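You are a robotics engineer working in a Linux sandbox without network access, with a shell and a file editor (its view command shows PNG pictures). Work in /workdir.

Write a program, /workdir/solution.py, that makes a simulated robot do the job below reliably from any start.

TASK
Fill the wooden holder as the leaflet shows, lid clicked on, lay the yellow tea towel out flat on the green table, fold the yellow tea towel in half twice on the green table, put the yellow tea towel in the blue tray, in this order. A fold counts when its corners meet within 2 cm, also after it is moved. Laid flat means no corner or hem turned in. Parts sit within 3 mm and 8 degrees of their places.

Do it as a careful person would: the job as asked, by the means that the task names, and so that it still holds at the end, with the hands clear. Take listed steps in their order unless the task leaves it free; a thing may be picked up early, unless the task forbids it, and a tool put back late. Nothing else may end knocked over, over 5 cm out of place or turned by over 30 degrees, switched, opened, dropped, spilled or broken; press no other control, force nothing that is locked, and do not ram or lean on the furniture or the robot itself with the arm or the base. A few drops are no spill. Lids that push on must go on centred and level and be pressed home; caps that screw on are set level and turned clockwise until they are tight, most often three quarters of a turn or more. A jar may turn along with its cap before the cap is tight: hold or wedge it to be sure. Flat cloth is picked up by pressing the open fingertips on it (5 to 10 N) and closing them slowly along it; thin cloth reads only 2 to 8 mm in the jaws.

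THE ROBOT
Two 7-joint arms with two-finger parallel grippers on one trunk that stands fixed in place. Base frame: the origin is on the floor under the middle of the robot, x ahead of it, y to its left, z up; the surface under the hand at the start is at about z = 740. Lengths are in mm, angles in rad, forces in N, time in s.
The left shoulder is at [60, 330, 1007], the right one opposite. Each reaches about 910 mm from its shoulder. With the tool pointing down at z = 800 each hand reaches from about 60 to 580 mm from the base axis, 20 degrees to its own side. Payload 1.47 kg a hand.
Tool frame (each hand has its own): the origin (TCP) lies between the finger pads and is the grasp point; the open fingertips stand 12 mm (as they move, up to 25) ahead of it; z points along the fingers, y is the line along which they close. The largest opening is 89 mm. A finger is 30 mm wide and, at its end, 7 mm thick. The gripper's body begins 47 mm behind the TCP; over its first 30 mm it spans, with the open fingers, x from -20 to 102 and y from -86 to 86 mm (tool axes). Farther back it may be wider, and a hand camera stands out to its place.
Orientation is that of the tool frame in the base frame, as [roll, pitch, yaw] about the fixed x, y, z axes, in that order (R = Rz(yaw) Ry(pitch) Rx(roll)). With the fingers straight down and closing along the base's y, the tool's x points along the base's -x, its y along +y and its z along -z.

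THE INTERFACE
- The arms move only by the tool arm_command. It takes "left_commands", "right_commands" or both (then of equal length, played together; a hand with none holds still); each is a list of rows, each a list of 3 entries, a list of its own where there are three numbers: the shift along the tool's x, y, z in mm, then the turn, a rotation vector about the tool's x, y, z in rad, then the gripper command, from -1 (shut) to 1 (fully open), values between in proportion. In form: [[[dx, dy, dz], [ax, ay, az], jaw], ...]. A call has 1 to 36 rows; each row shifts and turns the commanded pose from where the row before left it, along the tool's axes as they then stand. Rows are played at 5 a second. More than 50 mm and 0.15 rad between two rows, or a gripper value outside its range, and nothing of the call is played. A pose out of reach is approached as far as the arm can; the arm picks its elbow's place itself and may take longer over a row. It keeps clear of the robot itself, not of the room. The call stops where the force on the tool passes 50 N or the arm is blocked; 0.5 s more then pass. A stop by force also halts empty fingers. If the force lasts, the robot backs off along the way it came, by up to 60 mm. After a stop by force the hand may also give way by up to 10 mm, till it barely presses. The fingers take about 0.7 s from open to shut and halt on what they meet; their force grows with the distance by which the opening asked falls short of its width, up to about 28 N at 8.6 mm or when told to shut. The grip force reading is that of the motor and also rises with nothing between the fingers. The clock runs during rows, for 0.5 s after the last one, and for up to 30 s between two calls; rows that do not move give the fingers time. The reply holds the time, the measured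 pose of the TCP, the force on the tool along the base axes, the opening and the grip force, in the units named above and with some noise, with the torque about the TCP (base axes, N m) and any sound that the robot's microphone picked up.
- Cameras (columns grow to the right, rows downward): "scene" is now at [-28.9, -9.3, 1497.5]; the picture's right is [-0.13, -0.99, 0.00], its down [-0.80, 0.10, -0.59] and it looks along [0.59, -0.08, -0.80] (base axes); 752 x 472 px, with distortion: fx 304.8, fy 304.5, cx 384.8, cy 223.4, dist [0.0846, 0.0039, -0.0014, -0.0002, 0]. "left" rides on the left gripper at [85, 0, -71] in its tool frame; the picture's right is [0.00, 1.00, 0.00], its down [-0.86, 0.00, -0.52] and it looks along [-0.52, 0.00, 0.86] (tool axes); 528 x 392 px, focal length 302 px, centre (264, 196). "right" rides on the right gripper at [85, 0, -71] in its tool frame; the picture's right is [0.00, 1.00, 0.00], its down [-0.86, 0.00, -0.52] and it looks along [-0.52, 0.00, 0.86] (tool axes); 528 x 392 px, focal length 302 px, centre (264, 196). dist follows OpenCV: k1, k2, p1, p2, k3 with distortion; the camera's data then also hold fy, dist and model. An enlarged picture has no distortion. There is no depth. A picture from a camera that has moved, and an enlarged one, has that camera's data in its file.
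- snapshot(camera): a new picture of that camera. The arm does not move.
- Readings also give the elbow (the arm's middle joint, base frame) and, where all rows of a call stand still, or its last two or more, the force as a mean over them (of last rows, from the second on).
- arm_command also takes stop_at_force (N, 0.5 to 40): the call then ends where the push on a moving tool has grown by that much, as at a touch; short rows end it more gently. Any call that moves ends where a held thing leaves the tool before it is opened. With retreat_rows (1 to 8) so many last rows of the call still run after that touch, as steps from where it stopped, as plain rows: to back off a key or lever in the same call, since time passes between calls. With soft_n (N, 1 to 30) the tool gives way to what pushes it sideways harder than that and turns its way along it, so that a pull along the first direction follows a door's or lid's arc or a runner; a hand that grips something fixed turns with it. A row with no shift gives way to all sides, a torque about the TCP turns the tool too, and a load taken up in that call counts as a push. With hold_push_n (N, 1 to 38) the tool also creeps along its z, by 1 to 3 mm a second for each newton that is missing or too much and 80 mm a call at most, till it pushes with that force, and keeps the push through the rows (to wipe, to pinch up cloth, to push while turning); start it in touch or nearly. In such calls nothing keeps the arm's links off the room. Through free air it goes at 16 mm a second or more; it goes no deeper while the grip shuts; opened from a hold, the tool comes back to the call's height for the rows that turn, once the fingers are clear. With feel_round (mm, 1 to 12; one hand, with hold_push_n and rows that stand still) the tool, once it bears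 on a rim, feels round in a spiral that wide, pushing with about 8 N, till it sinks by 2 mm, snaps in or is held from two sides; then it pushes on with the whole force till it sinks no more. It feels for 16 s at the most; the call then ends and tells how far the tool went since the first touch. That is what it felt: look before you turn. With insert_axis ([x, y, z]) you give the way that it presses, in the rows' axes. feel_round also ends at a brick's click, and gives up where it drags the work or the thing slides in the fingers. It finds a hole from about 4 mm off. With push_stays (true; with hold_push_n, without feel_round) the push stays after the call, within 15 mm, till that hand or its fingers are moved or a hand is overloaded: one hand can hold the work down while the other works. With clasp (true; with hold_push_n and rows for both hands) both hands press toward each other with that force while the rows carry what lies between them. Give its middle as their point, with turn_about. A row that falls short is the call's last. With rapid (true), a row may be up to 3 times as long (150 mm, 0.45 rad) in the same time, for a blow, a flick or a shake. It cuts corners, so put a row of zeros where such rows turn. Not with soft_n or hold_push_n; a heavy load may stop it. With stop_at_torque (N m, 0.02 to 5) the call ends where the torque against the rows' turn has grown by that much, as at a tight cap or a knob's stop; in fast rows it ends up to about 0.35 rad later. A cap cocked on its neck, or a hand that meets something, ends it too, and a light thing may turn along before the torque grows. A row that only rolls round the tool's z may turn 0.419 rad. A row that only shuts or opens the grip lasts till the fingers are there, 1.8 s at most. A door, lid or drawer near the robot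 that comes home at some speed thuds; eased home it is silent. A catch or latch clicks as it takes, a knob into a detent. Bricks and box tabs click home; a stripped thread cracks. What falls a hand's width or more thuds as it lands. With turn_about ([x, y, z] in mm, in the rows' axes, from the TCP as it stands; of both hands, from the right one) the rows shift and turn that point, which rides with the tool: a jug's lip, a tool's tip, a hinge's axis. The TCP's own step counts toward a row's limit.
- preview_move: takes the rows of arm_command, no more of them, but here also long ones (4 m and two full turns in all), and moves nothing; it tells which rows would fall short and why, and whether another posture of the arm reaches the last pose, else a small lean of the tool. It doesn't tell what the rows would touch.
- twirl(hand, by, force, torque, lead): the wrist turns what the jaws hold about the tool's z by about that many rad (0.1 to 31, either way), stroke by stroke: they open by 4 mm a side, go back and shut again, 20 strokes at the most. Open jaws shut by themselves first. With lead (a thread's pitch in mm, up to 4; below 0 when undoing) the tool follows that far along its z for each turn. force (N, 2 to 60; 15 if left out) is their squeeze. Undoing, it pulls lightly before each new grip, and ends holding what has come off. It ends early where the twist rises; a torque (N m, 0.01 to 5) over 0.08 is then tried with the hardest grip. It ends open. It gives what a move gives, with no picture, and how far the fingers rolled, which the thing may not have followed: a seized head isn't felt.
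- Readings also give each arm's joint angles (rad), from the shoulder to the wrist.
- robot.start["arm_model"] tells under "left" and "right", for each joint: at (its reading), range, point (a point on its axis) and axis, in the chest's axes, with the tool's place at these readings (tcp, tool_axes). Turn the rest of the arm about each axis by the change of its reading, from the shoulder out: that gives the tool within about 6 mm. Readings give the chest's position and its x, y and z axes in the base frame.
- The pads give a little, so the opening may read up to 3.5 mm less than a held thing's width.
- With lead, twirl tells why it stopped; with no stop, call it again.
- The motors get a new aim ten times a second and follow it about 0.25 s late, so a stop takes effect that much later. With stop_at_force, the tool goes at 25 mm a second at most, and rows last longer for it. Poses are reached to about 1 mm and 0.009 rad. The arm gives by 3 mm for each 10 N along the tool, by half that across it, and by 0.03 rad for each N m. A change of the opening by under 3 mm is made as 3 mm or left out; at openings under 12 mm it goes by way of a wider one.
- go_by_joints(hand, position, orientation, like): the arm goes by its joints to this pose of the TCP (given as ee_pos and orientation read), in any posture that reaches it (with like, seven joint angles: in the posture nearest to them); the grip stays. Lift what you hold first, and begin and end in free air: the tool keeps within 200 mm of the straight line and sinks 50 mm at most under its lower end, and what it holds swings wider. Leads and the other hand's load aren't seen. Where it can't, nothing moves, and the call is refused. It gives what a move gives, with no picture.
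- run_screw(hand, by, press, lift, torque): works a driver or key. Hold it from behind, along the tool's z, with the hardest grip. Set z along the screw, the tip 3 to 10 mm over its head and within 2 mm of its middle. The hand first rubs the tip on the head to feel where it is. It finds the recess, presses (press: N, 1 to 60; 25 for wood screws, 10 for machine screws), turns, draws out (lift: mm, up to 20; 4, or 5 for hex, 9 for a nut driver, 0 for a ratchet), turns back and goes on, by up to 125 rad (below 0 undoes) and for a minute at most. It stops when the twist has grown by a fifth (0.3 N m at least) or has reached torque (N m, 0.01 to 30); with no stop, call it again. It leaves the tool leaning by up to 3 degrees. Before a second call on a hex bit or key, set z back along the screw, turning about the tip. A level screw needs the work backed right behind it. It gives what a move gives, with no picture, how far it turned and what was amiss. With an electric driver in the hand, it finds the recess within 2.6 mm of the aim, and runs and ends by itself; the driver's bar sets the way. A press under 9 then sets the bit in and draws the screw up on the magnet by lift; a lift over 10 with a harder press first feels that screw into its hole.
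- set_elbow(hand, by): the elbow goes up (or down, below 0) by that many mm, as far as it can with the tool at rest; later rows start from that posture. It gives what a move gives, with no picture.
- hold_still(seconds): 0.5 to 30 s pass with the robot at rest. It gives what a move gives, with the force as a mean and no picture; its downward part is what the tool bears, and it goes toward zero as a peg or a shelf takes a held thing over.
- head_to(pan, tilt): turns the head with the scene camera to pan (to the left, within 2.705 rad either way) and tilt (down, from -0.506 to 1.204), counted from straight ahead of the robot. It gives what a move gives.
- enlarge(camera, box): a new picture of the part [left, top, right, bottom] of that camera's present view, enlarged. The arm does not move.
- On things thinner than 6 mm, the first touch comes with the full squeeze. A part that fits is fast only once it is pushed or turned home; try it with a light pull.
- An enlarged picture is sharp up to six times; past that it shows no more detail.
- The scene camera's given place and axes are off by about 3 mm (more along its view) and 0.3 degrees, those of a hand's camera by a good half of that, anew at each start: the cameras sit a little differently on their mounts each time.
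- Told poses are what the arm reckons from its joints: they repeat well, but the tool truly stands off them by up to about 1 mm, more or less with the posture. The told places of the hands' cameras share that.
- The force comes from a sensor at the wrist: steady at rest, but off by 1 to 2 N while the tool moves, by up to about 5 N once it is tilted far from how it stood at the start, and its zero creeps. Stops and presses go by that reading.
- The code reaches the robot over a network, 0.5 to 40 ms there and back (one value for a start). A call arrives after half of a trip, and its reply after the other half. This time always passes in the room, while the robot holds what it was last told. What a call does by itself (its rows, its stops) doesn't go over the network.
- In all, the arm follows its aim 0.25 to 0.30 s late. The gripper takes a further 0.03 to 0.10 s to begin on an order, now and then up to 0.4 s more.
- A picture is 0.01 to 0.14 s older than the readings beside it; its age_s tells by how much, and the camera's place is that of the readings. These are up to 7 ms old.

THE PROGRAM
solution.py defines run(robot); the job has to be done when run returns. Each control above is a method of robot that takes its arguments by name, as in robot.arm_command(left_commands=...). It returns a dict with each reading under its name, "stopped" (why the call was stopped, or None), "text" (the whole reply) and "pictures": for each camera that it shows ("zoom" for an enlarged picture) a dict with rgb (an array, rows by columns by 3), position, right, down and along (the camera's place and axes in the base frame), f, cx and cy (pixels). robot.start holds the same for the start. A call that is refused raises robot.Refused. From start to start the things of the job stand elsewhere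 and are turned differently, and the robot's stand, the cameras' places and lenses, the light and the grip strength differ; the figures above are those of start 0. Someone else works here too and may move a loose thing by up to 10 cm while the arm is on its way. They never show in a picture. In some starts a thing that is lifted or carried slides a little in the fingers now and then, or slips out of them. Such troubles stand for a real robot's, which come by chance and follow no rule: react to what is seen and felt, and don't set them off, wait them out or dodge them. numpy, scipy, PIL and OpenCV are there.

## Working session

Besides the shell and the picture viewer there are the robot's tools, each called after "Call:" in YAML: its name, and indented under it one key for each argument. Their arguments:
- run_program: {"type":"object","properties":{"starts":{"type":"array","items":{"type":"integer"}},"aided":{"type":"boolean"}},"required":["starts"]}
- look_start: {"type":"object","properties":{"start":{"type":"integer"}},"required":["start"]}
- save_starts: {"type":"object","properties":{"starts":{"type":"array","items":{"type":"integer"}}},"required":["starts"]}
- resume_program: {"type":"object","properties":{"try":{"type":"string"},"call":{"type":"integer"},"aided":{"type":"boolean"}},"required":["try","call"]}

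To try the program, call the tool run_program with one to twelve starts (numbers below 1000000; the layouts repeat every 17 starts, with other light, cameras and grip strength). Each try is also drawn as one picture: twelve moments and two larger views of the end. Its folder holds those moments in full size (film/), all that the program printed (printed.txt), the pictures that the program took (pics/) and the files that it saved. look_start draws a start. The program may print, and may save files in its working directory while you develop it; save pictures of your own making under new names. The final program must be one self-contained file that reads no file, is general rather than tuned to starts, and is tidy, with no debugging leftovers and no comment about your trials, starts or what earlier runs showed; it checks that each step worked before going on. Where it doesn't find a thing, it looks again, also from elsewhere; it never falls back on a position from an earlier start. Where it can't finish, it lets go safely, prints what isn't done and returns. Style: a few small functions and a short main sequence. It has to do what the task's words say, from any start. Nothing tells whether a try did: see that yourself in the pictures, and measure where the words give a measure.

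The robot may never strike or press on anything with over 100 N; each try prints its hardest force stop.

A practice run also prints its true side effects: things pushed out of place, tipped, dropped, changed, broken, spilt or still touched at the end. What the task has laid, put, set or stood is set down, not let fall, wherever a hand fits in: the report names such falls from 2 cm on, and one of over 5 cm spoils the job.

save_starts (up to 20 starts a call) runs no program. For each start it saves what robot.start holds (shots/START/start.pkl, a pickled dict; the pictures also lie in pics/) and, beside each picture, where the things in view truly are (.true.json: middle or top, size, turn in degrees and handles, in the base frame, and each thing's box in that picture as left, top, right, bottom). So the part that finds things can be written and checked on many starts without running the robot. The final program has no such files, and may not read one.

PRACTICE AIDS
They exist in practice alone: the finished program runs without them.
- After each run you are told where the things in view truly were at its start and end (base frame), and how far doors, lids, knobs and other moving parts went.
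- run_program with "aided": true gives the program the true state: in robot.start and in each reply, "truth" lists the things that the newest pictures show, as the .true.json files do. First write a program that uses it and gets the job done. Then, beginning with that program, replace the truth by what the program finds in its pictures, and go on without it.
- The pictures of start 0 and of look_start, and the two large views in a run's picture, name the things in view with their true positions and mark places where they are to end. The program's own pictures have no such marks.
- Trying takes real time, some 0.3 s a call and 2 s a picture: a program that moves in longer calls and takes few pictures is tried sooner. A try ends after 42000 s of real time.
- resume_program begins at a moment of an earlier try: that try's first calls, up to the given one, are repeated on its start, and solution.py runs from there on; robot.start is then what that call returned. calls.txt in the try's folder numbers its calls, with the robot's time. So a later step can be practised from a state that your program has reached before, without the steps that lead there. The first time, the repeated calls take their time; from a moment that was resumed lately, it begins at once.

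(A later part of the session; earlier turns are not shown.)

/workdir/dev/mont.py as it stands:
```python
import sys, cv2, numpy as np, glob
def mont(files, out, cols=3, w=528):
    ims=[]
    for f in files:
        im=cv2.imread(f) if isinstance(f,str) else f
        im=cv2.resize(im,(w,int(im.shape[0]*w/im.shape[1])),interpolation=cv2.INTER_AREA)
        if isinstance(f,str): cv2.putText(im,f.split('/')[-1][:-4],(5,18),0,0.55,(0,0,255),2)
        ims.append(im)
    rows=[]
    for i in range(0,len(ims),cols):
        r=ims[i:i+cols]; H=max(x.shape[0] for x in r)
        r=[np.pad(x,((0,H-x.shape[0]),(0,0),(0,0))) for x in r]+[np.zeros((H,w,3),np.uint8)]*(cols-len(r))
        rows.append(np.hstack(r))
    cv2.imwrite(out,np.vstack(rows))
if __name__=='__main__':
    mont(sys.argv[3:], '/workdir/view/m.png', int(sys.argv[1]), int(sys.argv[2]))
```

```bash
cd /workdir; cat dev/holder.py
```

```text
# ---------------------------------------------------------------- filling the holder

HAND = "left"
CLEAR = TABLE + 78  # a carried part's underside passes over everything at this height
PECKS = [np.vstack([[0, 0], circle(radius, count)]) - [0.9, 0]  # rounds of tries around a seat, in the hand's axes
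         for radius, count in [(1, 4), (1.6, 7), (2.6, 11)]]


def finger_blinds(rig):
    """Solids that hold the two fingers."""
    hand, gap = rig.pose(HAND), rig.width(HAND)
    finger = prism(box(37, 22), -finger_reach(gap) - 2, 40)
    return [placed(hand, finger + [0, side * (gap / 2 + 9), 0]) for side in (-1, 1)]


def grasp_pose(part, at, turn, pitch):
    """The hand's pose when it holds the part whose underside is at `at`."""
    askew = abs(pitch - at[4:] @ heading(turn))
    tips = placed(at, [0, 0, part.tips + 15 * np.sin(askew) * (part.tips < 10)])
    return tips_at(pose(at, 0, turn, pitch * heading(turn)), tips, part.width)


def room_around(view, part, at, table):
    """A map of how far the table is free around a part."""
    grid = Map(at[:2] - 90, at[:2] + 90, 1.5)
    taken = grid.layer(view, ~colours(view)["green"], TABLE + 15) > 0.5
    taken &= ((grid.xy > table[0] + 15) & (grid.xy < table[1] - 15)).all(-1)
    for solid in solids_of(part):
        own = view.on_plane(view.pixels(placed(at, solid)), TABLE + 15)
        taken &= ~ndimage.binary_dilation(grid.filled(own), iterations=3)
    taken[0, 0] = True
    return grid, ndimage.distance_transform_edt(~taken) * grid.cell


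class Filling:
    """Puts the parts into the holder, with the left hand."""

    def __init__(self, rig, table):
        self.rig, self.table = rig, table
        self.filled, self.spots, self.holder = [], {}, None
        self.levels = []  # the table's height as the hand's camera has seen it

    def levelled(self, p):
        return pose(p, np.median(self.levels), p[3])

    def overviews(self):
        """Views of the parts' side of the table: the head's first, then the hand's from several places."""
        rig, (low, high) = self.rig, self.table
        rig.park(HAND)
        area = np.array([[low[0], high[1]], [low[0], high[1] - 700], [low[0] + 480, high[1] - 350]])
        yield rig.close_view("scene", rig.view("scene"), at_height(area, TABLE))
        for ahead, across in [(120, 170), (330, 170), (330, 430), (120, 430), (120, 700)]:
            yield rig.look(HAND, (min(low[0] + ahead, 650), high[1] - across), 260)

    def seat(self, part):
        return pose(placed(self.holder, part.seat), self.holder[2] + part.seat[2], self.holder[3])

    def seated_solids(self):
        return [placed(self.seat(part), solid * [1.1, 1.1, 1]) for part in self.filled for solid in solids_of(part)]

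    def is_loose(self, xy):
        inside = (abs(turned(xy - self.holder[:2], -self.holder[3])) < np.array(HOLDER[:2]) / 2).all()
        return not inside and (xy > self.table[0] - 25).all() and (xy < self.table[1] + 25).all()

    def survey(self, view):
        """Notes where the view shows the parts that are still to go in."""
        grid = Map(self.table[0] + [-25, 350], self.table[1] + [-100, 25], 1.25)
        for part in RINGS + [STAMPS[0], POT, LID]:
            if part.kind == "stamp" or part not in self.filled:
                self.spots[self.key(part)] = [xy for xy in spot_parts(view, grid, part) if self.is_loose(xy)][:6]

    @staticmethod
    def key(part):
        return part.kind if part.kind == "stamp" else part.name

    def find_holder(self):
        """Fixes the holder's pose with the hand's camera, starting where it was seen last."""
        rig, views, guess = self.rig, self.overviews(), self.holder
        while True:
            if guess is not None:
                rig.rise(HAND, TABLE + 160)
                rig.move({HAND: upright(HAND, guess, TABLE + 210)}, step=30, rest=1)
                view = rig.view(HAND)
                found = spot_holder(view, Map(guess[:2] - 260, guess[:2] + 260, 4), self.filled)
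                note("holder", guess, found)
                if found is not None:
                    break
            view = next(views, None)
            if view is None:
                raise Trouble("the holder is nowhere to be seen")
            guess = spot_holder(view, Map(*self.table, 4), self.filled)
            if guess is not None and self.holder is None:
                self.holder = guess
                self.survey(view)
        if self.levels:
            found[3] = self.holder[3] + wrap(found[3] - self.holder[3], np.pi)
        elif np.linalg.norm(self.holder[:2] - found[:2]) < 15:
            rig.scene_error = self.holder[:3] - at_height(found[:2], TABLE)
        self.levels.append(found[2])
        self.holder = self.levelled(found)
        return view

    def inspect(self, xy, parts):
        """Looks at a place from above; gives (part, pose, view) if one of the parts stands there or near."""
        for _ in range(2):
            view = self.rig.look(HAND, xy, 130)
            near = [spot for spot in spot_parts(view, Map(xy - 140, xy + 140, 1.25), parts[0]) if self.is_loose(spot)]
            if not near:
                note("nothing at", xy, parts[0].name)
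                return None
            last, xy = xy, min(near, key=lambda spot: np.linalg.norm(spot - xy))
            if np.linalg.norm(xy - last) < 30:
                break
        close = self.rig.close_view(HAND, view, prism(box(75, 75) + xy, TABLE, TABLE + 50))
        p, share, part = max(((*fit_loose(close, part, xy), part) for part in parts), key=lambda fit: fit[1])
        note("inspect", part.name, p[:4], share)
        if share < (0.75 if part.kind == "stamp" else 0.55):
            return None
        self.levels.append(p[2])
        return part, self.levelled(p), view

    def find(self, parts):
        views = self.overviews()
        while True:
            spots = self.spots.get(self.key(parts[0]), [])
            while spots:
                if found := self.inspect(spots.pop(0), parts):
                    return found
            view = next(views, None)
            if view is None:
                raise Trouble(f"the {parts[0].name} is nowhere to be seen")
            self.survey(view)

    def choose_grasp(self, part, at, grid, room):
        """The hand's pose on the part: with room for the fingers, and in reach here and over the seat."""
        fingers = np.array([[x, side * (part.width / 2 + y)] for x in range(-16, 17, 4) for y in (5, 12, 19)
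                            for side in (-1, 1)])
        choices = []
        for twist in np.arange(-2.0, 2.01, 0.1):
            turn = bearing(HAND, at) + twist
            for pitch in np.arange(0, 0.4, 0.04):
                grasp = grasp_pose(part, raised(at, TABLE - np.median(self.levels)), turn, pitch)
                over = carried(grasp, at, self.goal(part, at, grasp))
                if in_reach(HAND, raised(grasp, 70)) and in_reach(HAND, raised(over, 70)):
                    free = min(grid.value(room, turned(fingers, turn) + at[:2]).min(), 10)
                    choices.append((abs(twist) + abs(over[3] - bearing(HAND, over)) + 12 * pitch - free, grasp))
                    break
        if not choices:
            raise Trouble(f"the {part.name} is out of reach")
        return min(choices, key=lambda choice: choice[0])[1]

    def goal(self, part, held, hand):
        """The pose on its seat that the held part gets to with the wrist least turned."""
        seat = self.seat(part)
        turn = held[3] + bearing(HAND, seat) - hand[3]
        if part.sides:
            turn += wrap(seat[3] - turn, 2 * np.pi / part.sides)
        elif part.kind != "ring":  # the fingers pass between the stamps' stems
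            turn += wrap(seat[3] - bearing(HAND, seat), np.pi / 2)
        return pose(seat, seat[2], turn)

    def holds(self, part):
        return abs(self.rig.width(HAND) - part.width + 1.5) < 4

    def grip(self, part):
        """Shuts the fingers on the part; tells whether they hold it."""
        rig, here = self.rig, self.rig.pose(HAND)
        rig.move({HAND: here}, gap=part.width + 4, rest=1)
        rig.move({HAND: here}, gap=part.width - 10, rest=2)
        if self.holds(part):
            return True
        note("EMPTY", rig.width(HAND))
        self.let_go(part)
        return False

    def let_go(self, part):
        self.rig.move({HAND: self.rig.pose(HAND)}, gap=part.width + 10, rest=2)

    def draw_clear(self, part, at, grid, room):
        """Slides a part that is hemmed in to where there is room, with the shut fingers in it or on it."""
        rig, (low, high) = self.rig, self.table
        way = max(circle(1, 16), key=lambda way: grid.value(room, at[:2] + np.outer([25, 45, 65], way)).sum())
        top = tips_at(upright(HAND, at, TABLE + 70), at_height(at[:2], TABLE + part.height + 8), 0)
        rig.rise(HAND)
        rig.move({HAND: [raised(top, 60), top]}, gap=0, step=15, rest=1)
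        rig.move({HAND: raised(top, -part.height - 4)}, step=3, stop_at_force=4)
        shift = np.clip(at[:2] + 45 * way, low + 40, high - 40) - at[:2]
        rig.move({HAND: rig.pose(HAND) + np.r_[shift, 0, 0, 0, 0]}, step=8, hold_push_n=4)
        rig.move({HAND: raised(rig.pose(HAND), 50)}, step=15)

    def pick(self, part, at, view):
        """Grips the part; gives its pose between the fingers, or None."""
        rig, (grid, room) = self.rig, room_around(view, part, at, self.table)
        grasp = self.choose_grasp(part, at, grid, room)
        above = raised(grasp, part.height - part.tips + 12)
        rig.move({HAND: [raised(grasp, 70), above]}, gap=part.width + 18, step=30, rest=2)
        view = rig.view(HAND)
        seen, share = fit_pose(view, part_edges(view, part), at, [3, 3, 0, 0.1 * bool(part.sides), 0, 0],
                               finger_blinds(rig))
        note("pregrasp", (seen - at)[:4], share, grasp[3:])
        if share < 0.15 or np.linalg.norm(seen[:2] - at[:2]) > (12 if share > 0.7 else 5):
            keep("pregrasp", view, at=at, part=part.name, blinds=finger_blinds(rig))
            return None
        grasp[:2] += seen[:2] - at[:2]
        if rig.move({HAND: grasp}, step=5, stop_at_force=6):
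            note("BUMP")
            if part.kind != "stamp":
                self.draw_clear(part, seen, grid, room)
            return None
        if not self.grip(part):
            return None
        across = heading(grasp[3] + np.pi / 2)
        seen[:2] -= (seen[:2] - rig.pose(HAND)[:2]) @ across * across
        return seen

    def carry(self, held, to, **options):
        """Moves the held part to a pose; gives the pose that it has then."""
        hand = self.rig.pose(HAND)
        self.rig.move({HAND: carried(hand, held, to)}, **options)
        return carried(held, hand, self.rig.pose(HAND))

    def compare(self, part, held):
        """Fits the held part and the holder in one picture; gives the part's pose and whether the holder is there."""
        rig = self.rig
        view, blinds = rig.view(HAND), finger_blinds(rig)
        close = rig.close_view(HAND, view, placed(held, prism(circle(max(part.width, 36) / 2 + 6), 0, part.height)))
        edges, spin = part_edges(close, part), 0.1 * bool(part.sides)
        seen, share = fit_pose(close, edges, held, [2, 2, 0, spin, 0.03, 0.03], blinds)
        slid, better = fit_pose(close, edges, held, [4, 4, 4, 3 * spin, 0.1, 0.1], blinds, (8, 5, 3, 1.5, 0.8))
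        note("   free fit", np.r_[(slid - held)[:3] @ frame(rig.pose(HAND)), np.degrees((slid - held)[3:])], better)
        if better > share + 0.2:
            seen, share = slid, better
        blinds += [placed(seen, solid * [1.15, 1.15, 1]) for solid in solids_of(part)] + self.seated_solids()
        holder, agree = fit_pose(view, holder_edges(view, self.filled), self.levelled(self.holder),
                                 [5, 5, 0, 0.1, 0, 0], blinds, (9, 5, 3, 1.5, 0.8))
        note("compare part", np.r_[(seen - held)[:3] @ frame(rig.pose(HAND)), np.degrees((seen - held)[3:])], round(share, 2),
             "holder", np.r_[(holder - self.holder)[:3], np.degrees((holder - self.holder)[3])], round(agree, 2))
        keep("compare", view, close=vars(close), held=held, seen=seen, holder=holder, guess=self.holder, blinds=blinds,
             part=part.name, hand=rig.pose(HAND), width=rig.width(HAND), filled=[p.name for p in self.filled])
        if agree > 0.45:
            self.holder = holder
        return seen if share > 0.3 else held, agree > 0.45

    def align(self, part, held):
        """Brings the held part over its seat; gives its pose, or None if it has left the fingers."""
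        rig = self.rig
        held = self.carry(held, raised(held, CLEAR - held[2]), step=20)
        for _ in range(6):
            if self.holds(part):
                goal = self.goal(part, held, rig.pose(HAND))
                held = self.carry(held, raised(goal, CLEAR - goal[2]), step=20, rest=2)
            if not self.holds(part):
                return None
            held, there = self.compare(part, held)
            if not there:
                hand = rig.pose(HAND)
                self.find_holder()
                held = carried(held, hand, rig.pose(HAND))
            elif np.linalg.norm((held - self.goal(part, held, rig.pose(HAND)))[[0, 1, 3]] * [1, 1, 60]) < 6:
                return held
        raise Trouble("the holder does not keep its place")

    def insert(self, part, held):
        """Lowers the part into its seat and lets go of it there; tells whether that worked."""
        for pecks in PECKS:
            held = self.align(part, held)
            if held is None:
                return False
            goal = self.goal(part, held, self.rig.pose(HAND))
            held = self.carry(held, raised(goal, held[2] - goal[2]))
            held = self.carry(held, raised(goal, part.depth + 4), step=12, rest=1)
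            for offset in turned(pecks, self.rig.pose(HAND)[3]):
                aim = goal + np.r_[offset, 0, 0, 0, 0]
                held = self.carry(held, raised(aim, part.depth + 3), rest=1)
                held = self.carry(held, raised(aim, -3), step=1.5, stop_at_force=4)
                note("down", offset, (held - goal)[:3], self.rig.force(HAND), self.rig.width(HAND), (self.rig.state["stopped"] or "")[:60])
                if not self.holds(part):
                    return False
                if held[2] - goal[2] < 3:
                    self.let_go(part)
                    return True
                held = self.carry(held, raised(held, goal[2] + part.depth + 3 - held[2]))
        return False

    def put_back(self, part, grasp):
        """Sets a part that is still in the fingers down where it was picked up."""
        if self.holds(part):
            rig, over = self.rig, raised(grasp, CLEAR - TABLE)
            rig.move({HAND: [raised(rig.pose(HAND), max(over[2] - rig.pose(HAND)[2], 0)), over, raised(grasp, 15)]}, step=20)
            rig.move({HAND: raised(grasp, -5)}, step=3, stop_at_force=4)
            self.let_go(part)

    def is_seated(self, part, view):
        """Whether a view from above the holder shows the part in its seat."""
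        seat = self.seat(part)
        close = self.rig.close_view(HAND, view, placed(seat, prism(circle(40), 0, part.height)))
        p, share = fit_pose(close, part_edges(close, part), seat, [3, 3, 3, 0.1 * bool(part.sides), 0.1, 0.1])
        note("seated?", part.name, p - seat, share)
        return share > 0.4 and np.linalg.norm((p - seat)[:3]) < 3.5 and np.linalg.norm((p - seat)[3:]) < 0.13

    def find_fallen(self, part, xy):
        """The pose of a part that has fallen near xy, and how well the pictures agree."""
        rig, others = self.rig, [(done, self.seat(done)) for done in self.filled]
        for reach, height in [(130, 190), (30, 150)]:
            view = rig.look(HAND, xy, height)
            at, share = fit_fallen(view, part, xy, reach, self.holder, others)
            note("fallen", at, share, [t for n, t in TAP.truth.items() if part.name.split()[0] in n])
            keep("fallen", view, at=at, part=part.name, xy=xy, holder=self.holder, filled=[p.name for p in self.filled])
            xy = at[:2]
        close = rig.close_view(HAND, view, prism(box(90, 90) + xy, at[2], at[2] + part.height))
        keep("fallen close", close, at=at, part=part.name)
        return fit_pose(close, part_edges(close, part), at, [4, 4, 6, 0.2 * bool(part.sides), 0.2, 0.2])

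    def stand_up(self, part, at, home):
        """Takes a part that leans or lies on the holder back to its old place; tells whether the fingers got it."""
        rig, turn = self.rig, bearing(HAND, at)
        if np.linalg.norm(at[4:]) > 0.15:
            turn += wrap(angle_of(at[4:]) - turn, np.pi)
        grasp = grasp_pose(part, at, turn, np.clip(at[4:] @ heading(turn), -0.35, 0.8))
        rig.move({HAND: raised(grasp, 70)}, gap=part.width + 18, rest=1)
        rig.move({HAND: raised(grasp, -3)}, step=5, stop_at_force=6)
        if not self.grip(part):
            return False
        held = self.carry(at, raised(at, max(CLEAR + 10 - at[2], 40)), step=20)
        level = pose(home, CLEAR, at[3])
        held = self.carry(self.carry(held, level, step=20), raised(level, TABLE + 25 - CLEAR), step=20)
        self.carry(held, raised(level, TABLE - 5 - CLEAR), step=3, stop_at_force=4)
        self.let_go(part)
        return True

    def recover(self, part, home):
        """Sees where a part has fallen, and stands it up if need be; tells whether it has fallen into its seat."""
        xy = self.rig.pose(HAND)[:2]
        note("SLIPPED", self.rig.width(HAND), xy, self.rig.state["stopped"])
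        for aside in [(0, 0), (-60, 0), (-30, -60), (-30, 60)]:
            if np.linalg.norm(xy - self.seat(part)[:2]) < 60 and self.is_seated(part, self.find_holder()):
                return True
            at, share = self.find_fallen(part, xy + aside)
            note("   fallen close", at, share)
            if share < 0.5:
                continue
            xy = at[:2]
            if np.linalg.norm(at[4:]) < 0.2 and self.is_loose(xy):
                break
            if self.stand_up(part, at, home):
                xy = home[:2]
                break
        self.spots[self.key(part)].insert(0, xy)
        return False

    def click_lid(self):
        """Presses the lid home with the shut fingers."""
        rig = self.rig
        top = raised(self.seat(LID), LID.height)
        for _ in range(3):
            rig.rise(HAND, top[2] + 60)
            above = upright(HAND, top, top[2] + 45, bearing(HAND, top) + np.pi / 2)
            lowest = np.clip(np.linalg.norm(above[4:]) * 150, 0, 6) * unit(above[4:])  # a leaning tip bears on its edge
            above = tips_at(above, top[:3] + [*lowest, 12], 0)
            rig.move({HAND: above}, gap=0, rest=2)
            rig.sounds.clear()
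            rig.move({HAND: raised(above, -20)}, step=1.5, stop_at_force=5)
            note("touch", (rig.pose(HAND) - above)[:3])
            for _ in range(20):
                force = rig.force(HAND)
                if rig.sounds or np.linalg.norm(force) > 43:
                    break
                rig.move({HAND: rig.pose(HAND) + np.r_[0.15 * force[:2], -2.5, 0, 0, 0]}, step=1)
                note("pressed", (rig.pose(HAND) - above)[:3], rig.force(HAND), rig.sounds, rig.state["stopped"])
            rig.move({HAND: raised(rig.pose(HAND), 40)})
            if any("snap" in sound or "click" in sound for sound in rig.sounds):
                return
        raise Trouble("the lid did not click")

    def place(self, parts):
        """Puts one of these parts into the holder."""
        for _ in range(8):
            part, at, view = self.find(parts)
            held = self.pick(part, at, view)
            if held is None:
                self.spots[self.key(part)].insert(0, at[:2])
                continue
            grasp = self.rig.pose(HAND)
            try:
                seated = self.insert(part, held)
            finally:
                self.put_back(part, grasp)
            if seated or self.recover(part, at):
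                self.filled.append(part)
                return
        raise Trouble(f"the {part.name} is not in the holder")

    def fill(self):
        self.find_holder()
        for parts in [[ring] for ring in RINGS] + [STAMPS] * 4 + [[POT], [LID]]:
            self.place([part for part in parts if part not in self.filled])
        self.click_lid()
        view = self.find_holder()
        keep("filled", view, holder=self.holder)
        for part in STAMPS + [RINGS[-1], LID]:
            self.is_seated(part, view)
```

```bash
cd /workdir; cat dev/parts.py; cat dev/m18.py dev/m19.py dev/m28.py dev/m33.py dev/edit.py
```

```text
# ---------------------------------------------------------------- maps of the table

TABLE_TINT = np.float32([-0.32, -0.21])
TABLE_THICKNESS = 35.0


def tints(view):
    """Each pixel's red and blue against its green, on a log scale, with the camera's colour cast taken out."""
    logs = np.log(cv2.GaussianBlur(view.rgb.astype(np.float32), (0, 0), 0.7) + 6)
    tint = logs[..., [0, 2]] - logs[..., [1]]
    table = (abs(tint - TABLE_TINT) < 0.16).all(-1)
    if table.mean() > 0.05:
        tint += TABLE_TINT - np.median(tint[table], axis=0)
    return tint[..., 0], tint[..., 1]


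def colours(view):
    """Masks of the picture by kind of colour."""
    red, blue = tints(view)
    return {"green": (red < -0.14) & (blue < 0.05), "red": red > 0.55, "blue": (red < -0.15) & (blue > 0.15),
            "warm": (red > 0) & (red < 0.5) & (blue < -0.22), "reddish": red > 0.05,
            "pink": (red > 0.17) & (blue > -0.25), "pale": (red > -0.14) & (red < 0.2) & (blue > -0.25),
            "yellow": (red > -0.05) & (red < 0.45) & (blue + red < -0.33)}


class Map:
    """A grid over the table: rows run along x, columns along y."""

    def __init__(self, low, high, cell):
        self.low, self.cell = np.array(low, float), cell
        self.shape = tuple(np.ceil((np.array(high) - self.low) / cell).astype(int))
        self.xy = self.low + cell * np.indices(self.shape).transpose(1, 2, 0)

    def layer(self, view, image, z):
        """The image laid onto the level z; 0 where the picture does not reach."""
        return np.nan_to_num(sample(image, view.pixels(at_height(self.xy, z))))

    def value(self, layer, points):
        cells = (np.asarray(points) - self.low) / self.cell
        return ndimage.map_coordinates(np.float32(layer), np.moveaxis(cells, -1, 0), order=1, mode="nearest")

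    def filled(self, outline):
        cells = (cv2.convexHull(np.float32(outline))[:, 0] - self.low) / self.cell
        return cv2.fillConvexPoly(np.zeros(self.shape, np.uint8), np.int32(cells[:, ::-1].round()), 1) > 0

    def mean_in(self, layer, inside, radius):
        """At each cell, the mean of the layer over the offsets for which inside(offsets) holds."""
        n = int(radius / self.cell) + 1
        kernel = np.float32(inside(self.cell * (np.indices((2 * n + 1,) * 2).transpose(1, 2, 0) - n)))
        return cv2.filter2D(layer, -1, kernel / kernel.sum(), borderType=cv2.BORDER_CONSTANT)

    def ring_mean(self, layer, inner, outer):
        return self.mean_in(layer, lambda d: (np.hypot(*d.T).T >= inner) & (np.hypot(*d.T).T <= outer), outer)

    def peaks(self, score, least, apart):
        """Places of the local maxima, best first."""
        places, score = [], score.copy()
        while score.max() > least:
            places.append(self.xy[np.unravel_index(score.argmax(), self.shape)])
            score[np.linalg.norm(self.xy - places[-1], axis=-1) < apart] = least
        return places


def largest_patch(mask):
    labels, count = ndimage.label(mask)
    return labels == 1 + np.bincount(labels.ravel(), minlength=2)[1:].argmax() if count else mask


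def find_table(view):
    """The lowest and the highest corner of the green table top."""
    grid = Map((150, -950), (1350, 850), 3)
    green = largest_patch(ndimage.binary_opening(grid.layer(view, colours(view)["green"], TABLE) > 0.5, iterations=3))
    top = grid.xy[green]
    if len(top) < 20000:
        return None
    fronts = grid.xy[green.argmax(0), 0, 0][green.any(0)]
    near = top[top[:, 0] < np.median(fronts) + 250]
    apron = TABLE_THICKNESS * (np.median(fronts) - view.eye[0]) / (view.eye[2] - TABLE + TABLE_THICKNESS)
    return (np.array([np.percentile(fronts, 30) + apron, np.percentile(near[:, 1], 0.3)]),
            np.array([np.percentile(top[:, 0], 99.5), np.percentile(near[:, 1], 99.7)]))


# ---------------------------------------------------------------- the holder and its parts

@dataclass(frozen=True, eq=False)
class Part:
    name: str
    kind: str
    width: float    # where it is gripped
    height: float
    tips: float     # how far above its underside the fingertips hold it
    seat: tuple     # its underside's place in the holder's frame
    depth: float    # how far it sinks into or over its seat
    foot: np.ndarray = None
    sides: int = 0  # turns that look alike; 0 if it is round


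HOLDER = (241.4, 101.2, 18.0)
RINGS = [Part(name + " ring", "ring", 58 - 9 * k, 16, 9 if k else 5, (-78, 0, 18 + 10 * k), 10)
         for k, name in enumerate(["large", "medium", "small", "tiny"])]
STAMPS = [Part(name + " stamp", "stamp", 14, 50, 27, seat, 8, foot, sides) for name, seat, foot, sides in [
    ("round", (-18, -25, 10), circle(12), 0), ("square", (-18, 25, 10), box(22, 22), 4),
    ("triangular", (34, -27, 10), turned(circle(17, 3), np.pi / 2), 3), ("oblong", (34, 25, 10), box(32, 16), 2)]]
POT = Part("dye pot", "pot", 40, 30, 14, (87, 0, 10), 8, circle(20))
CONE = np.vstack([prism(circle(27), 18, 28), at_height(circle(14), 58)]) + RINGS[0].seat * np.array([1, 1, 0])
LID = Part("lid", "lid", 40, 13, 3, (87, 0, 34), 6)


def solids_of(part):
    if part.kind == "stamp":
        return [prism(part.foot, 0, 12.6), np.vstack([prism(circle(7), 12.6, 48), at_height(circle(5), 50)])]
    if part.kind == "pot":
        return [prism(circle(20), 0, 23.3), prism(circle(16), 23.3, 30)]
    return [np.vstack([prism(circle(part.width / 2), 0, part.height - 1),
                       at_height(circle(part.width / 2 - (part.kind == "lid")), part.height)])]


def rim(outline, z):
    return along_sides(at_height(outline, z), 2)


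def part_edges(view, part):
    """The edges that fit_pose lays on a picture of this part."""
    if part.kind == "ring":
        bright, radius = channel(view, [0, 0, 1]), part.width / 2
        return lambda p: [(bright, *rim(circle(radius), 16)), (bright, *rim(circle(radius - 1.6)[::-1], 16))]
    if part.kind == "pot":
        red, bright = channel(view, [1, -1, 0]), channel(view, [0, 0, 1])
        return lambda p: [(red, *rim(circle(13.5), 30)), (bright, *silhouette(view, p, solids_of(part)))]
    tint = channel(view, [0, -1, 1] if part.kind == "lid" else [1, -1.6, 0])
    return lambda p: [(tint, *silhouette(view, p, solids_of(part)))]


def holder_edges(view, filled):
    """The board's outline and the rims of the holes that are still empty."""
    tint, bright, holes = 80 * tints(view)[0], channel(view, [1, 0, 0]), []
    for part in STAMPS + [POT]:
        if part not in filled:
            points, ways = rim(part.foot[::-1] + part.seat[:2], HOLDER[2])
            holes.append((bright, points + np.cross([0, 0, 1], ways), ways))

    def edges(p):
        points, ways = silhouette(view, p, [prism(box(*HOLDER[:2]), 2, HOLDER[2])])
        straight = (abs(points[:, :2]) < np.array(HOLDER[:2]) / 2 - 10).any(1)
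        straight &= ~covered(view, placed(p, points), [placed(p, CONE)], 3)
        return [(tint, points[straight], ways[straight])] + holes

    return edges


def spot_parts(view, grid, part):
    """Places on the table where the picture suggests a part of this kind, best first."""
    colour = colours(view)
    if part.kind == "stamp":
        stem = np.mean([grid.layer(view, colour["red"], TABLE + z) for z in range(3, 50, 5)], axis=0)
        above = grid.layer(view, colour["red"], TABLE + 50)
        return grid.peaks(grid.ring_mean(stem, 0, 6) - 0.3 * grid.ring_mean(above, 9, 12), 0.68, 20)
    z, radius = TABLE + part.height, part.width / 2
    if part.kind == "ring":
        bright = grid.layer(view, view.rgb.min(2), z)
        ridge = np.clip(ndimage.white_tophat(bright, 5) / 20, 0, 1)
        score = grid.ring_mean(ridge, radius - 2, radius + 0.3) - grid.ring_mean(ridge, radius - 7, radius - 4)
        return grid.peaks(score * grid.ring_mean(grid.layer(view, colour["green"], z), 0, radius - 4), 0.3, 20)
    if part.kind == "pot":
        red, pale = grid.layer(view, colour["pink"], z), grid.layer(view, colour["pale"], z)
        return grid.peaks(grid.ring_mean(red, 0, 12) * grid.ring_mean(pale, 14.5, 17), 0.4, 20)
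    blue, green = grid.layer(view, colour["blue"], z), grid.layer(view, colour["green"], z)
    return grid.peaks(grid.ring_mean(blue, 0, 18) * grid.ring_mean(green, 26, 32), 0.35, 30)


def fit_loose(view, part, xy):
    """Pose of the part if it stands near xy, and how well the picture agrees."""
    guess = pose(xy, TABLE, 0)
    if part.kind == "stamp":
        tint, red = channel(view, [1, -1.6, 0]), colours(view)["reddish"]
        knob = [np.vstack([prism(circle(7), 30, 48), at_height(circle(5), 50)])]
        guess = fit_pose(view, lambda p: [(tint, *silhouette(view, p, knob))], guess, [3, 3, 0, 0, 0, 0])[0]

        def overlap(p):
            mask = np.zeros(red.shape, np.uint8)
            cv2.fillConvexPoly(mask, cv2.convexHull(np.int32(view.pixels(placed(p, solids_of(part)[0])))), 1)
            return red[mask > 0].sum()

        turns = np.arange(0, 2 * np.pi / part.sides, 0.1) if part.sides else [0]
        guess = max((pose(guess, TABLE, turn) for turn in turns), key=overlap)
    return fit_pose(view, part_edges(view, part), guess, [3, 3, 1.5, 0.2 * bool(part.sides), 0, 0])


def stencil(view, part, p):
    """The pixels where the part shows its colour at this pose."""
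    shape = np.zeros(view.rgb.shape[:2], np.uint8)
    if part.kind == "ring":
        top = at_height(circle(part.width / 2 - 0.8), part.height)
        return cv2.polylines(shape, [np.int32(view.pixels(placed(p, top)).round())], True, 1, 2)
    for solid in solids_of(part):
        cv2.fillConvexPoly(shape, cv2.convexHull(np.int32(view.pixels(placed(p, solid)).round())), 1)
    return shape


def fit_fallen(view, part, xy, reach, holder, others):
    """Pose of a part that may lean or lie on the holder within reach of xy, and how well the picture agrees."""
    colour, spread = colours(view), np.ones((9, 9), np.uint8)
    ridge = np.clip(ndimage.white_tophat(view.rgb.min(2), 5) / 20, 0, 1) * (1 - 0.5 * colour["warm"])
    sign = np.float32({"ring": ridge, "stamp": colour["red"], "lid": colour["blue"],
                       "pot": colour["pale"] | colour["pink"]}[part.kind])
    for other, p in others:
        sign[cv2.dilate(stencil(view, other, p), spread[:7, :7]) > 0] = 0
    cells = np.indices(sign.shape)[::-1].transpose(1, 2, 0)
    near = np.linalg.norm(view.on_plane(cells, TABLE + 20) - xy, axis=-1) < reach
    board = holder[:2] + turned(box(*HOLDER[:2]), holder[3])

    def best_place(tilt, way, z, around):
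        p = pose(around, 0, way, tilt * heading(way))
        points = np.vstack(solids_of(part)) @ frame(p).T
        foot = points[points[:, 2] < points[:, 2].min() + 1].mean(0)
        p[2] = TABLE + z - foot[2]
        on_board = np.zeros(sign.shape, np.uint8)
        cv2.fillConvexPoly(on_board, np.int32(view.pixels(at_height(board - foot[:2], p[2]))), 1)
        shape = cv2.getRectSubPix(stencil(view, part, p), (161, 161), view.pixels(p[:3]).round().tolist())
        band = cv2.dilate(shape, spread) - shape
        score = cv2.filter2D(sign, -1, shape / (shape.sum() + 1) - band / (band.sum() + 1)) * (near & (on_board == (z > 0)))
        p[:2] = view.on_plane(np.unravel_index(score.argmax(), score.shape)[::-1], p[2])
        return score.max(), p

    def merit(fit):
        shape = stencil(view, part, fit[0])
        return fit[1] * (sign * shape).sum() / (shape.sum() + 1) * (1 - 0.2 * np.linalg.norm(fit[0][4:]))

    lies = product([0, 0.2, 0.4, 0.6, 0.9] + [1.5] * (part.kind != "ring"), np.arange(0, 6.2, np.pi / 6), [0, 18, 40])
    guesses = [best_place(*lie, best_place(*lie, xy)[1]) for lie in lies if lie[0] or not lie[1]]
    edges, leeway = part_edges(view, part), [5, 5, 8, 0.5 * bool(part.sides), 0.2, 0.2]
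    best = sorted(guesses, key=lambda guess: -guess[0])[:12]
    return max((fit_pose(view, edges, p, leeway, (), (3, 2, 1.5, 0.8)) for _, p in best), key=merit)


def spot_holder(view, grid, filled):
    """The holder's pose from a picture that shows all of it, or None."""
    colour = colours(view)
    green = grid.layer(view, colour["green"], TABLE + 14)
    wood = grid.layer(view, (colour["warm"] | colour["red"]) & ~colour["yellow"], TABLE + 14)
    turns = np.radians(np.arange(0, 180, 5))

    def beyond(offsets, turn):
        return (abs(turned(offsets, -turn)) - np.array(HOLDER[:2]) / 2).max(-1)

    scores = np.array([grid.mean_in(wood - green, lambda d: beyond(d, turn) < 0, 135)
                       + grid.mean_in(green - wood, lambda d: abs(beyond(d, turn) - 10) < 6, 155) for turn in turns])
    for xy in grid.peaks(scores.max(0), 0.7, 60)[:3]:
        turn = turns[np.argmax([grid.value(score, [xy])[0] for score in scores])]
        guess = fit_pose(view, holder_edges(view, STAMPS + [POT]), pose(xy, TABLE, turn), [5, 5, 0, 0.1, 0, 0],
                         reaches=(12, 8, 5))[0]
        fits = [fit_pose(view, holder_edges(view, filled), guess + [0, 0, 0, flip, 0, 0], [5, 5, 3, 0.1, 0, 0])
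                for flip in (0, np.pi)]
        p, share = max(fits, key=lambda fit: fit[1])
        if share > 0.5 and abs(p[2] - TABLE) < 20:
            return p
    return None
import sys,re,glob,collections
pre=sys.argv[1]
for run in sorted(glob.glob(f'/workdir/runs/{pre}*')):
    out=[]
    for l in open(run+'/notes.txt'):
        m=re.match(r'\[(\d+) (\d+)s\] +(\S+) ?(.*)',l)
        if not m: continue
        n,t,k,r=m.groups(); w=r.split()
        if k in('OBSERVE','FOLD1','FOLD2','TRAY'): out.append(f'| {n}{"" if k[0]=="O" else " "+k} a{w[1]}')
        elif k=='HOLD': out.append(('Z' if w[1]=='same' else 'B' if w[0]=='hem' else 'L')+w[2].strip('-'))
        elif k=='PINCHED' and w[4]!='ok': out.append('EMPTY')
        elif k=='stretched': out.append('%d/%d'%(float(w[0]),float(w[1])))
        elif k=='STAGE': out.append('STAGE'+w[0])
        elif k=='released': out.append('LAST')
        elif k=='PART1': out.append(f'holder {t}s')
        elif k in('LOST','NOT','stopped','TROUBLE','ASTRAY','SLIPPED'): out.append(k+(w[0] if k=='NOT' else '')+n)
    print(run[-7:],' '.join(out))
from off import *
# usage: m19.py cols width run:lo:hi[:tagprefix] ... : raw kept pictures
ims=[]
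for a in sys.argv[3:]:
    run,lo,hi,*tag=a.split(':')
    for d in loadlog(run):
        if int(lo)<=d['n']<=int(hi) and 'rgb' in d and (not tag or any(d['tag'].startswith(t) for t in tag[0].split(','))):
            im=bgr(d['rgb'])
            if d['tag'].startswith('peek') and im.shape[1]>700: im=cv2.resize(im[40:400,150:630],None,fx=1.5,fy=1.5,interpolation=cv2.INTER_CUBIC)
            cv2.putText(im,f"{run[9:]}:{d['n']} {d['tag']}",(5,22),0,.7,(0,0,255),2); ims.append(im)
mont(ims,'/workdir/view/m.png',int(sys.argv[1]),int(sys.argv[2]))
from m13 import *
import re
# usage: m28.py cols scale run[:lo:hi] : observations with the holds that were chosen
ims=[]
for a in sys.argv[3:]:
    run,*rng=a.split(':'); lo,hi=(int(rng[0]),int(rng[1])) if rng else (0,9999)
    holds={int(m[1]):m[2] for m in re.finditer(r'\[(\d+) \d+s\] HOLD (.*)',open(f'/workdir/runs/{run}/notes.txt').read())}
    for d in loadlog(run):
        if 'low' in d and lo<=d['n']<=hi:
            v=mkview(d); c=Cloth(v,d['low'],d['high']); g=c.grid
            im=np.uint8(np.nan_to_num(sample(v.rgb,v.pixels(at_height(g.xy,741)))))[...,::-1].copy()
            def px(p): return tuple(int(x) for x in ((np.array(p[:2])-g.low)/g.cell)[::-1].round())
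            for k in c.corners:
                if k.quality>TRUE_CORNER: cv2.circle(im,px(k.xy),10,(255,255,255),2)
            if d.get('truth'):
                for p in d['truth']['own_corners']: cv2.circle(im,px(p),3,(0,0,0),-1)
            h=holds.get(d['n'],''); w=h.split()
            for m in re.finditer(r'([lr])\d\.\d \[(\S+), (\S+)\]',h): cv2.circle(im,px((float(m[2]),float(m[3]))),8,(0,0,255) if m[1]=='r' else (255,0,0),-1)
            im=im[::-1,::-1].copy(); cv2.putText(im,f"{run[9:]}:{d['n']} "+(('Z' if w[1]=='same' else 'B' if w[0]=='hem' else 'L')+w[2].strip('-') if w else d['tag'][:5]),(3,24),0,.9,(255,255,255),2); ims.append(im)
sheet(ims,int(sys.argv[1]),k=float(sys.argv[2]))
from m13 import *
import re
# usage: m33.py cols scale runprefix : the observation after each final lay
ims=[]
for run in sorted(glob.glob(f'/workdir/runs/{sys.argv[3]}*')):
    txt=open(run+'/notes.txt').read(); run=os.path.basename(run)
    ns=[int(m[1]) for m in re.finditer(r'\[(\d+) \d+s\] released',txt)]
    L=loadlog(run) if ns else []
    for n in ns:
        d=next((d for d in L if d['tag']=='observe' and d['n']>n),None)
        if d is None: continue
        v=mkview(d); c=Cloth(v,d['low'],d['high']); g=c.grid
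        im=np.uint8(np.nan_to_num(sample(v.rgb,v.pixels(at_height(g.xy,741)))))[...,::-1].copy()
        def px(p): return tuple(int(x) for x in ((np.array(p[:2])-g.low)/g.cell)[::-1].round())
        if d.get('truth'):
            for p in d['truth']['own_corners']: cv2.circle(im,px(p),3,(0,0,0),-1)
        im=im[::-1,::-1].copy(); cv2.putText(im,f"{run[9:]}:{d['n']} {'FLAT' if c.is_folded(0) else ''}",(3,24),0,.9,(0,0,255),2); ims.append(im)
sheet(ims,int(sys.argv[1]),k=float(sys.argv[2]))
def sub(f, a, b, n=1):
    s=open(f).read(); assert s.count(a)>=1, (f, a[:60]); open(f,'w').write(s.replace(a,b,n))
def between(f, a, b, new):
    s=open(f).read(); i=s.index(a); j=s.index(b,i) if b else len(s); open(f,'w').write(s[:i]+new+s[j:])
```

```bash
cd /workdir; python3 dev/m18.py 039; echo; tail -30 runs/039_start93/notes.txt; cat dev/m31.py; cat dev/m13.py dev/off.py
```

```text
tart100 SLIPPED34 SLIPPED180 ASTRAY324 holder 394s | 337 a43 L LOST349 | 360 a28 L | 373 a30 L | 387 a30 L 361/170 | 413 a71 Bl 188/230 | 433 a65 Z 244/450 | 453 a118 Zl 229/360 | 473 a99 Bl 161/455 | 493 a123 Zl 192/310 | 513 a90 Zl 262/415 | 533 a141 Blr 259/410 | 552 a134 Blr 259/420 LAST | 583 a144 STAGE0 | 607 FOLD1 a80 | 609 a80 Blr 261/435 | 628 a133 Blr 255/415 LAST | 659 a144 STAGE0 | 683 FOLD1 a79 | 685 a79 Blr 253/420 | 705 a135 TROUBLE705
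start85 SLIPPED34 holder 313s | 264 a32 L 335/160 | 290 a64 Bl 191/335 | 310 a58 L 345/235 | 335 a92 Bl 257/255 | 355 a109 Bl 272/265 | 375 a115 Zl 216/425 | 395 a119 Zl 267/285 | 415 a112 Zl 258/435 | 434 a139 Blr 260/435 | 453 a132 Blr 257/430 LAST | 484 a143 STAGE0 | 508 FOLD1 a73 STAGE1 | 540 FOLD2 a40 STAGE2 | 564 TRAY a29
start86 holder 250s | 209 a46 L 265/255 | 232 a68 L 240/405 | 257 a99 Br 196/450 | 277 a120 Zl 263/330 | 295 a119 Zlr 241/440 | 314 a134 Blr 258/425 | 332 a134 Blr 258/455 LAST | 363 a144 Zl 222/325 | 381 a100 Zlr 240/410 | 400 a138 Blr 259/420 | 419 a135 Blr 254/430 LAST | 450 a144 Zl 219/355 | 470 a108 Zl 232/440 | 489 a136 Blr 250/415 | 507 a133 Blr 252/440 LAST | 538 a144 Zl ASTRAY542 NOTDOWN544 | 550 a144 TROUBLE550
start87 holder 285s | 242 a36 L 391/225 | 265 a86 Bl 214/455 | 285 a135 Blr 262/415 LAST | 316 a136 Bl 267/265 | 335 a106 Zlr 213/465 | 355 a113 Zl 268/340 | 373 a108 Zl EMPTY | 389 a111 Zr 187/415 | 409 a138 Blr 254/430 | 429 a135 Blr 252/410 LAST | 460 a138 Bl 263/265 | 478 a105 Zlr 215/465 | 498 a114 Zl 266/325 | 516 a120 Zlr 252/400 | 536 a140 Blr 259/425 | 556 a135 Blr 264/415 LAST | 587 a139 TROUBLE587
start88 holder 273s | 216 a43 L 306/180 | 242 a58 L 285/300 | 267 a79 Bl 237/230 | 287 a90 Zlr 232/465 | 305 a119 Zl 258/305 | 325 a123 Zlr 224/425 | 343 a141 Blr 261/430 | 361 a138 Blr 255/425 LAST ASTRAY374 stopped374 | 392 a148 STAGE0 | 416 FOLD1 a74 STAGE1 | 448 FOLD2 a39 STAGE2 | 472 TRAY a29
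start89 holder 262s | 224 a37 L 328/205 | 248 a80 Br 161/375 | 268 a65 L 335/275 | 292 a98 Bl 238/280 | 311 a114 Zlr 224/450 | 331 a117 Zl 237/265 | 350 a104 Zlr 251/455 | 370 a129 Zl 205/320 | 388 a94 Zl 228/465 | 408 a136 Bl NOTDOWN414 | 420 a136 Bl 223/405 | 440 a134 Blr 253/410 LAST | 471 a147 STAGE0 | 495 FOLD1 a77 | 497 a77 B 257/445 | 517 a134 Zl 231/355 | 537 a98 L 342/245 | 560 a97 Bl EMPTY | 576 a93 TROUBLE576
start91 holder 260s | 217 a41 L 287/170 | 240 a69 Br 230/335 | 260 a100 L 530/190 | 285 a74 Br 158/395 | 305 a73 Bl 258/295 | 323 a118 Zl 265/415 | 342 a144 STAGE0 NOTDOWN352 | 358 a143 STAGE0 NOTDOWN368 | 374 a143 STAGE0 NOTDOWN384 | 390 a143 STAGE0 NOTDOWN400 | 406 a143 STAGE0 NOTDOWN416 | 422 a143 STAGE0 NOTDOWN432 | 438 a143 STAGE0 NOTDOWN448 | 454 a143 STAGE0 NOTDOWN464 | 470 a143 TROUBLE470
start92 holder 256s | 216 a40 L 287/310 | 241 a79 Bl 171/330 | 261 a83 Zlr 220/415 | 281 a128 Zl 264/275 | 299 a114 Zlr 237/420 | 319 a144 STAGE0 | 343 FOLD1 a73 STAGE1 | 375 FOLD2 a39 STAGE2 | 399 TRAY a27
start93 TROUBLE106
start94 ASTRAY200 holder 257s | 213 a43 L 476/235 | 237 a92 L 230/295 | 263 a80 Br EMPTY | 279 a81 Br 218/310 | 299 a95 Br 186/330 | 319 a85 L 209/420 | 345 a109 Bl 226/425 | 365 a114 Bl 229/430 | 385 a115 Zl 193/345 | 405 a95 Zlr 250/405 | 425 a143 Blr 258/410 | 445 a137 Blr 256/420 LAST | 476 a138 L EMPTY | 497 a112 B NOTDOWN503 | 509 a112 L 301/235 | 534 a72 L EMPTY | 555 a71 L 225/295 | 580 a78 TROUBLE580
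start97 holder 313s | 276 a36 L 257/105 | 302 a52 Bl 212/270 | 320 a94 Z 196/420 | 340 a111 Zl EMPTY ASTRAY351 | 356 a109 Bl 258/250 | 374 a89 Zlr 160/465 | 394 a93 Zl 265/290 | 412 a122 Zlr EMPTY | 428 a124 B 261/265 | 448 a101 Zlr 231/465 | 466 a119 Zl 262/335 | 484 a122 Zlr 246/395 | 503 a140 Blr 247/415 | 522 a136 Blr 257/415 LAST | 553 a145 STAGE0 | 577 FOLD1 a74 STAGE1 | 609 FOLD2 a37 STAGE2 | 633 TRAY a28
start98 holder 256s | 216 a44 L 270/250 | 241 a75 Bl 221/320 | 261 a96 Zl 244/450 | 279 a129 Zl 258/275 | 299 a113 Zlr 237/435 | 317 a141 Blr 257/430 | 336 a137 Blr 260/430 LAST ASTRAY349 stopped349 | 367 a146 Blr 261/400 | 385 a135 Blr 252/425 LAST ASTRAY398 stopped398 | 416 a147 Blr 256/425 | 434 a137 Blr 260/415 LAST ASTRAY447 stopped447 | 465 a144 Blr 260/410 | 483 a135 Blr 256/430 LAST ASTRAY496 stopped496 | 514 a146 Blr 254/425 | 532 a136 Blr 263/410 LAST ASTRAY545 stopped545 | 563 a146 Blr 256/410 | 582 a136 TROUBLE582

[7 12s] holder [562.61 368.86 735.95   4.71   0.     0.  ] [564.33 367.38 740.43   4.71   0.     0.  ]
[10 15s] inspect large ring [378.02 268.59 739.81   0.  ] 0.94
[12 16s] pregrasp [0. 0. 0. 0.] 0.0 [-0.19  0.    0.  ]
[18 20s] inspect large ring [446.05 335.28 739.85   0.  ] 0.9
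[20 22s] pregrasp [-0.01  0.42  0.    0.  ] 0.62 [0.01 0.   0.  ]
[27 30s]    free fit [-0.83 -2.28 -0.51  0.   -1.28  0.62] 0.63
[27 30s] compare part [-0.24 -2.22 -0.    0.   -0.85  0.54] 0.66 holder [ 0.4   0.04 -0.58  0.  ] 0.79
[31 36s] down [-0.88 -0.2 ] [-0.36 -0.5   0.42] [-0.3  0.   0.4] 58.5 stopped in row 11 (left hand): the force on the tool changed
[36 40s] inspect medium ring [355.65 398.78 739.94   0.  ] 0.89
[38 42s] pregrasp [-0.2   0.56  0.    0.  ] 0.56 [0.23 0.   0.  ]
[45 51s]    free fit [-0.6  -1.57  0.03  0.   -1.29 -0.31] 0.61
[45 51s] compare part [-0.63 -1.57  0.    0.   -1.31 -0.31] 0.61 holder [-0.29  0.26  0.05 -0.04] 0.77
[49 57s] down [-0.88 -0.2 ] [-0.03 -0.52 -0.1 ] [-0.7  0.   0.6] 48.8 stopped in row 11 (left hand): the force on the tool changed
[54 62s] inspect small ring [365.   552.66 740.3    0.  ] 0.91
[56 63s] pregrasp [0.   0.35 0.   0.  ] 0.61 [0.63 0.   0.  ]
[63 72s]    free fit [-0.86 -1.9  -0.13  0.   -1.48 -0.16] 0.68
[63 72s] compare part [-0.71 -1.91 -0.    0.   -1.42 -0.26] 0.68 holder [ 0.   -0.1   0.05 -0.02] 0.72
[67 78s] down [-0.88 -0.2 ] [-1.11  0.18 -0.02] [0.  0.3 0.9] 40.5 stopped in row 11 (left hand): the force on the tool changed
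[72 82s] inspect tiny ring [474.87 175.11 739.15   0.  ] 0.46
[74 85s] nothing at [353.26 552.25] tiny ring
[76 89s] nothing at [542.01 -12.75] tiny ring
[82 96s] inspect tiny ring [475.26 174.44 740.45   0.  ] 0.5
[84 98s] nothing at [547.01 -14.  ] tiny ring
[91 108s] inspect tiny ring [474.77 174.82 738.98   0.  ] 0.47
[96 113s] inspect tiny ring [474.93 174.9  739.87   0.  ] 0.46
[101 117s] inspect tiny ring [474.88 174.61 739.81   0.  ] 0.46
[106 123s] inspect tiny ring [474.86 174.83 739.39   0.  ] 0.44
[106 123s] TROUBLE the tiny ring is nowhere to be seen
from m13 import *
import json
def note(*a): pass
ims=[]
for k in range(17):
    T={t['name']:t for t in json.load(open(f'/workdir/shots/{k}/pics/000_scene.true.json'))['things']}
    front=T['green table']['top'][0]-340; h=T['wooden holder']; tr=T.get('blue tray') or dict(T['tray'],centre=T['tray']['top']); lf=T.get('holder leaflet')
    t=Towel(None,(np.array([front,-590.]),np.array([front+680.,590])),pose(h['centre'],740,np.radians(h['yaw'])))
    g=t.grid; free=np.ones(g.shape,bool)
    for o in (h,tr,lf):
        if o: free&=~g.filled(turned(box(*o['size'][:2]),np.radians(o['yaw']))+o['centre'][:2])
    inside=np.minimum(g.xy-t.table[0],t.table[1]-g.xy).min(-1)
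    t.clear=(ndimage.distance_transform_edt(free)-ndimage.distance_transform_edt(~free))*g.cell; t.room=np.minimum(t.clear,inside)
    m,a=t.place_for(*TOWEL)
    pts=np.stack(np.meshgrid(np.linspace(-0.5, 0.5, 17) * 450, np.linspace(-0.5, 0.5, 13) * 315), -1).reshape(-1,2)
    print(k,front,m-[front,0],round(np.degrees(a)),g.value(t.clear,m+turned(pts,a)).min().round())
    im=np.uint8(np.dstack([free*120+60*(inside>0)]*3))
    cv2.polylines(im,[np.int32((turned(box(*TOWEL),a)+m-g.low)/g.cell)[:,::-1]],True,(0,255,255),1)
    im=im[::-1,::-1].copy(); cv2.putText(im,f'{k} {front}',(3,14),0,.5,(255,255,255),1); ims.append(im)
sheet(ims,4)
from off import *
def draw_cloth(v,c,truth=None,res=1.25,text=''):
    g=c.grid; im=np.uint8(np.nan_to_num(sample(v.rgb,v.pixels(at_height(g.xy,741)))))[...,::-1].copy()
    pts=g.xy[c.mask]
    def px(p): return tuple(int(x) for x in ((np.array(p[:2])-g.low)/g.cell)[::-1].round())
    if len(pts)<10: return im[::-1,::-1].copy()
    for p in c.outline()[::3]: cv2.circle(im,px(p),0,(255,0,255),-1)
    for k in c.corners: cv2.line(im,px(k.xy),px(k.xy+18*heading(k.outward)),(0,0,255) if k.quality>.4 else (255,0,0),2)
    if truth is not None:
        for p in truth: cv2.circle(im,px(p),5,(0,0,0),1)
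    lo=np.maximum(((pts.min(0)-50-g.low)/g.cell).astype(int),0); hi=((pts.max(0)+50-g.low)/g.cell).astype(int)
    im=im[lo[0]:hi[0],lo[1]:hi[1]][::-1,::-1].copy()
    for k in c.corners:
        if k.quality>.1:
            u,w=px(k.xy+25*heading(k.outward)); cv2.putText(im,f'{k.quality:.2f}'[1:],(im.shape[1]-1-(u-lo[1])-12,im.shape[0]-1-(w-lo[0])+4),0,.45,(255,255,255),1)
    cv2.putText(im,text,(3,14),0,.5,(255,255,255),1)
    return im
def sheet(ims,cols,out='/workdir/view/m.png',k=1.0):
    ims=[cv2.resize(i,None,fx=k,fy=k,interpolation=cv2.INTER_AREA) for i in ims]; rows=[]
    for i in range(0,len(ims),cols):
        r=ims[i:i+cols]; H=max(x.shape[0] for x in r); rows.append(np.hstack([np.pad(x,((0,H-x.shape[0]+3),(0,3),(0,0))) for x in r]))
    W=max(r.shape[1] for r in rows); cv2.imwrite(out,np.vstack([np.pad(r,((0,0),(0,W-r.shape[1]),(0,0))) for r in rows]))
if __name__=='__main__':
    ims=[]
    for run in ('008_start8','008_start12'):
        for d in loadlog(run):
            if d['tag'] in('released zoom','flat zoom','pile','corner','tip'):
                v=mkview(d); t0=time.time(); c=Cloth(v,(280,-400),(900,450)); T=np.array(d['truth']['own_corners'])
                print(d['tag'],round(time.time()-t0,2),[(round(k.quality,2),int(np.linalg.norm(T[:,:2]-k.xy,axis=1).min()),k.faults) for k in c.corners if k.quality>.12])
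                ims.append(draw_cloth(v,c,T))
    sheet(ims,5)
import pickle, sys, glob, os, time
sys.path.insert(0,'/workdir/dev')
from mont import mont
for _f in ('base','fit','parts','holder','cloth','towel'):
    if os.path.exists(f'/workdir/dev/{_f}.py'): exec(compile(open(f'/workdir/dev/{_f}.py').read(),_f+'.py','exec'))
def mkview(d):
    v=View.__new__(View)
    for k in ('rgb','eye','axes','focal','centre','k1'): setattr(v,k,d[k])
    return v
def load(run):
    return pickle.load(open(f'/workdir/runs/{run}/log.pkl','rb'))
def picview(path):
    import json
    d=json.load(open(path[:-4]+'.json')); d['rgb']=cv2.imread(path)[...,::-1].copy()
    return View(d)
def bgr(im): return np.ascontiguousarray(im[...,::-1])
def rectify(v,c,half,z,res,yaw=0):
    hx,hy=(half,half) if np.isscalar(half) else half
    xs=np.arange(-hx,hx,res)+res/2; ys=np.arange(-hy,hy,res)+res/2
    G=np.stack(np.meshgrid(xs,-ys),-1)
    P=at_height(turned(G,yaw)+np.array(c[:2]),z)
    px=v.pixels(P).astype(np.float32)
    return cv2.remap(v.rgb,px[...,0],px[...,1],cv2.INTER_CUBIC)
def dots(im,px,col=(0,255,255),k=1):
    for u,v in np.reshape(px,(-1,2)):
        if abs(u)<5000 and abs(v)<5000: cv2.circle(im,(int(round(((u+.5)*k-.5)*16)),int(round(((v+.5)*k-.5)*16))),12,col,-1,cv2.LINE_AA,4)
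    return im
np.set_printoptions(precision=2,suppress=True,linewidth=170)
def loadlog(run):
    out=[]
    with open(f'/workdir/runs/{run}/log.pkl','rb') as f:
        while True:
            try: out.append(pickle.load(f))
            except EOFError: return out
def note(*a): print(*[round(float(x), 2) if isinstance(x, (float, np.floating)) else x for x in a])
def keep(*a,**k): pass
```

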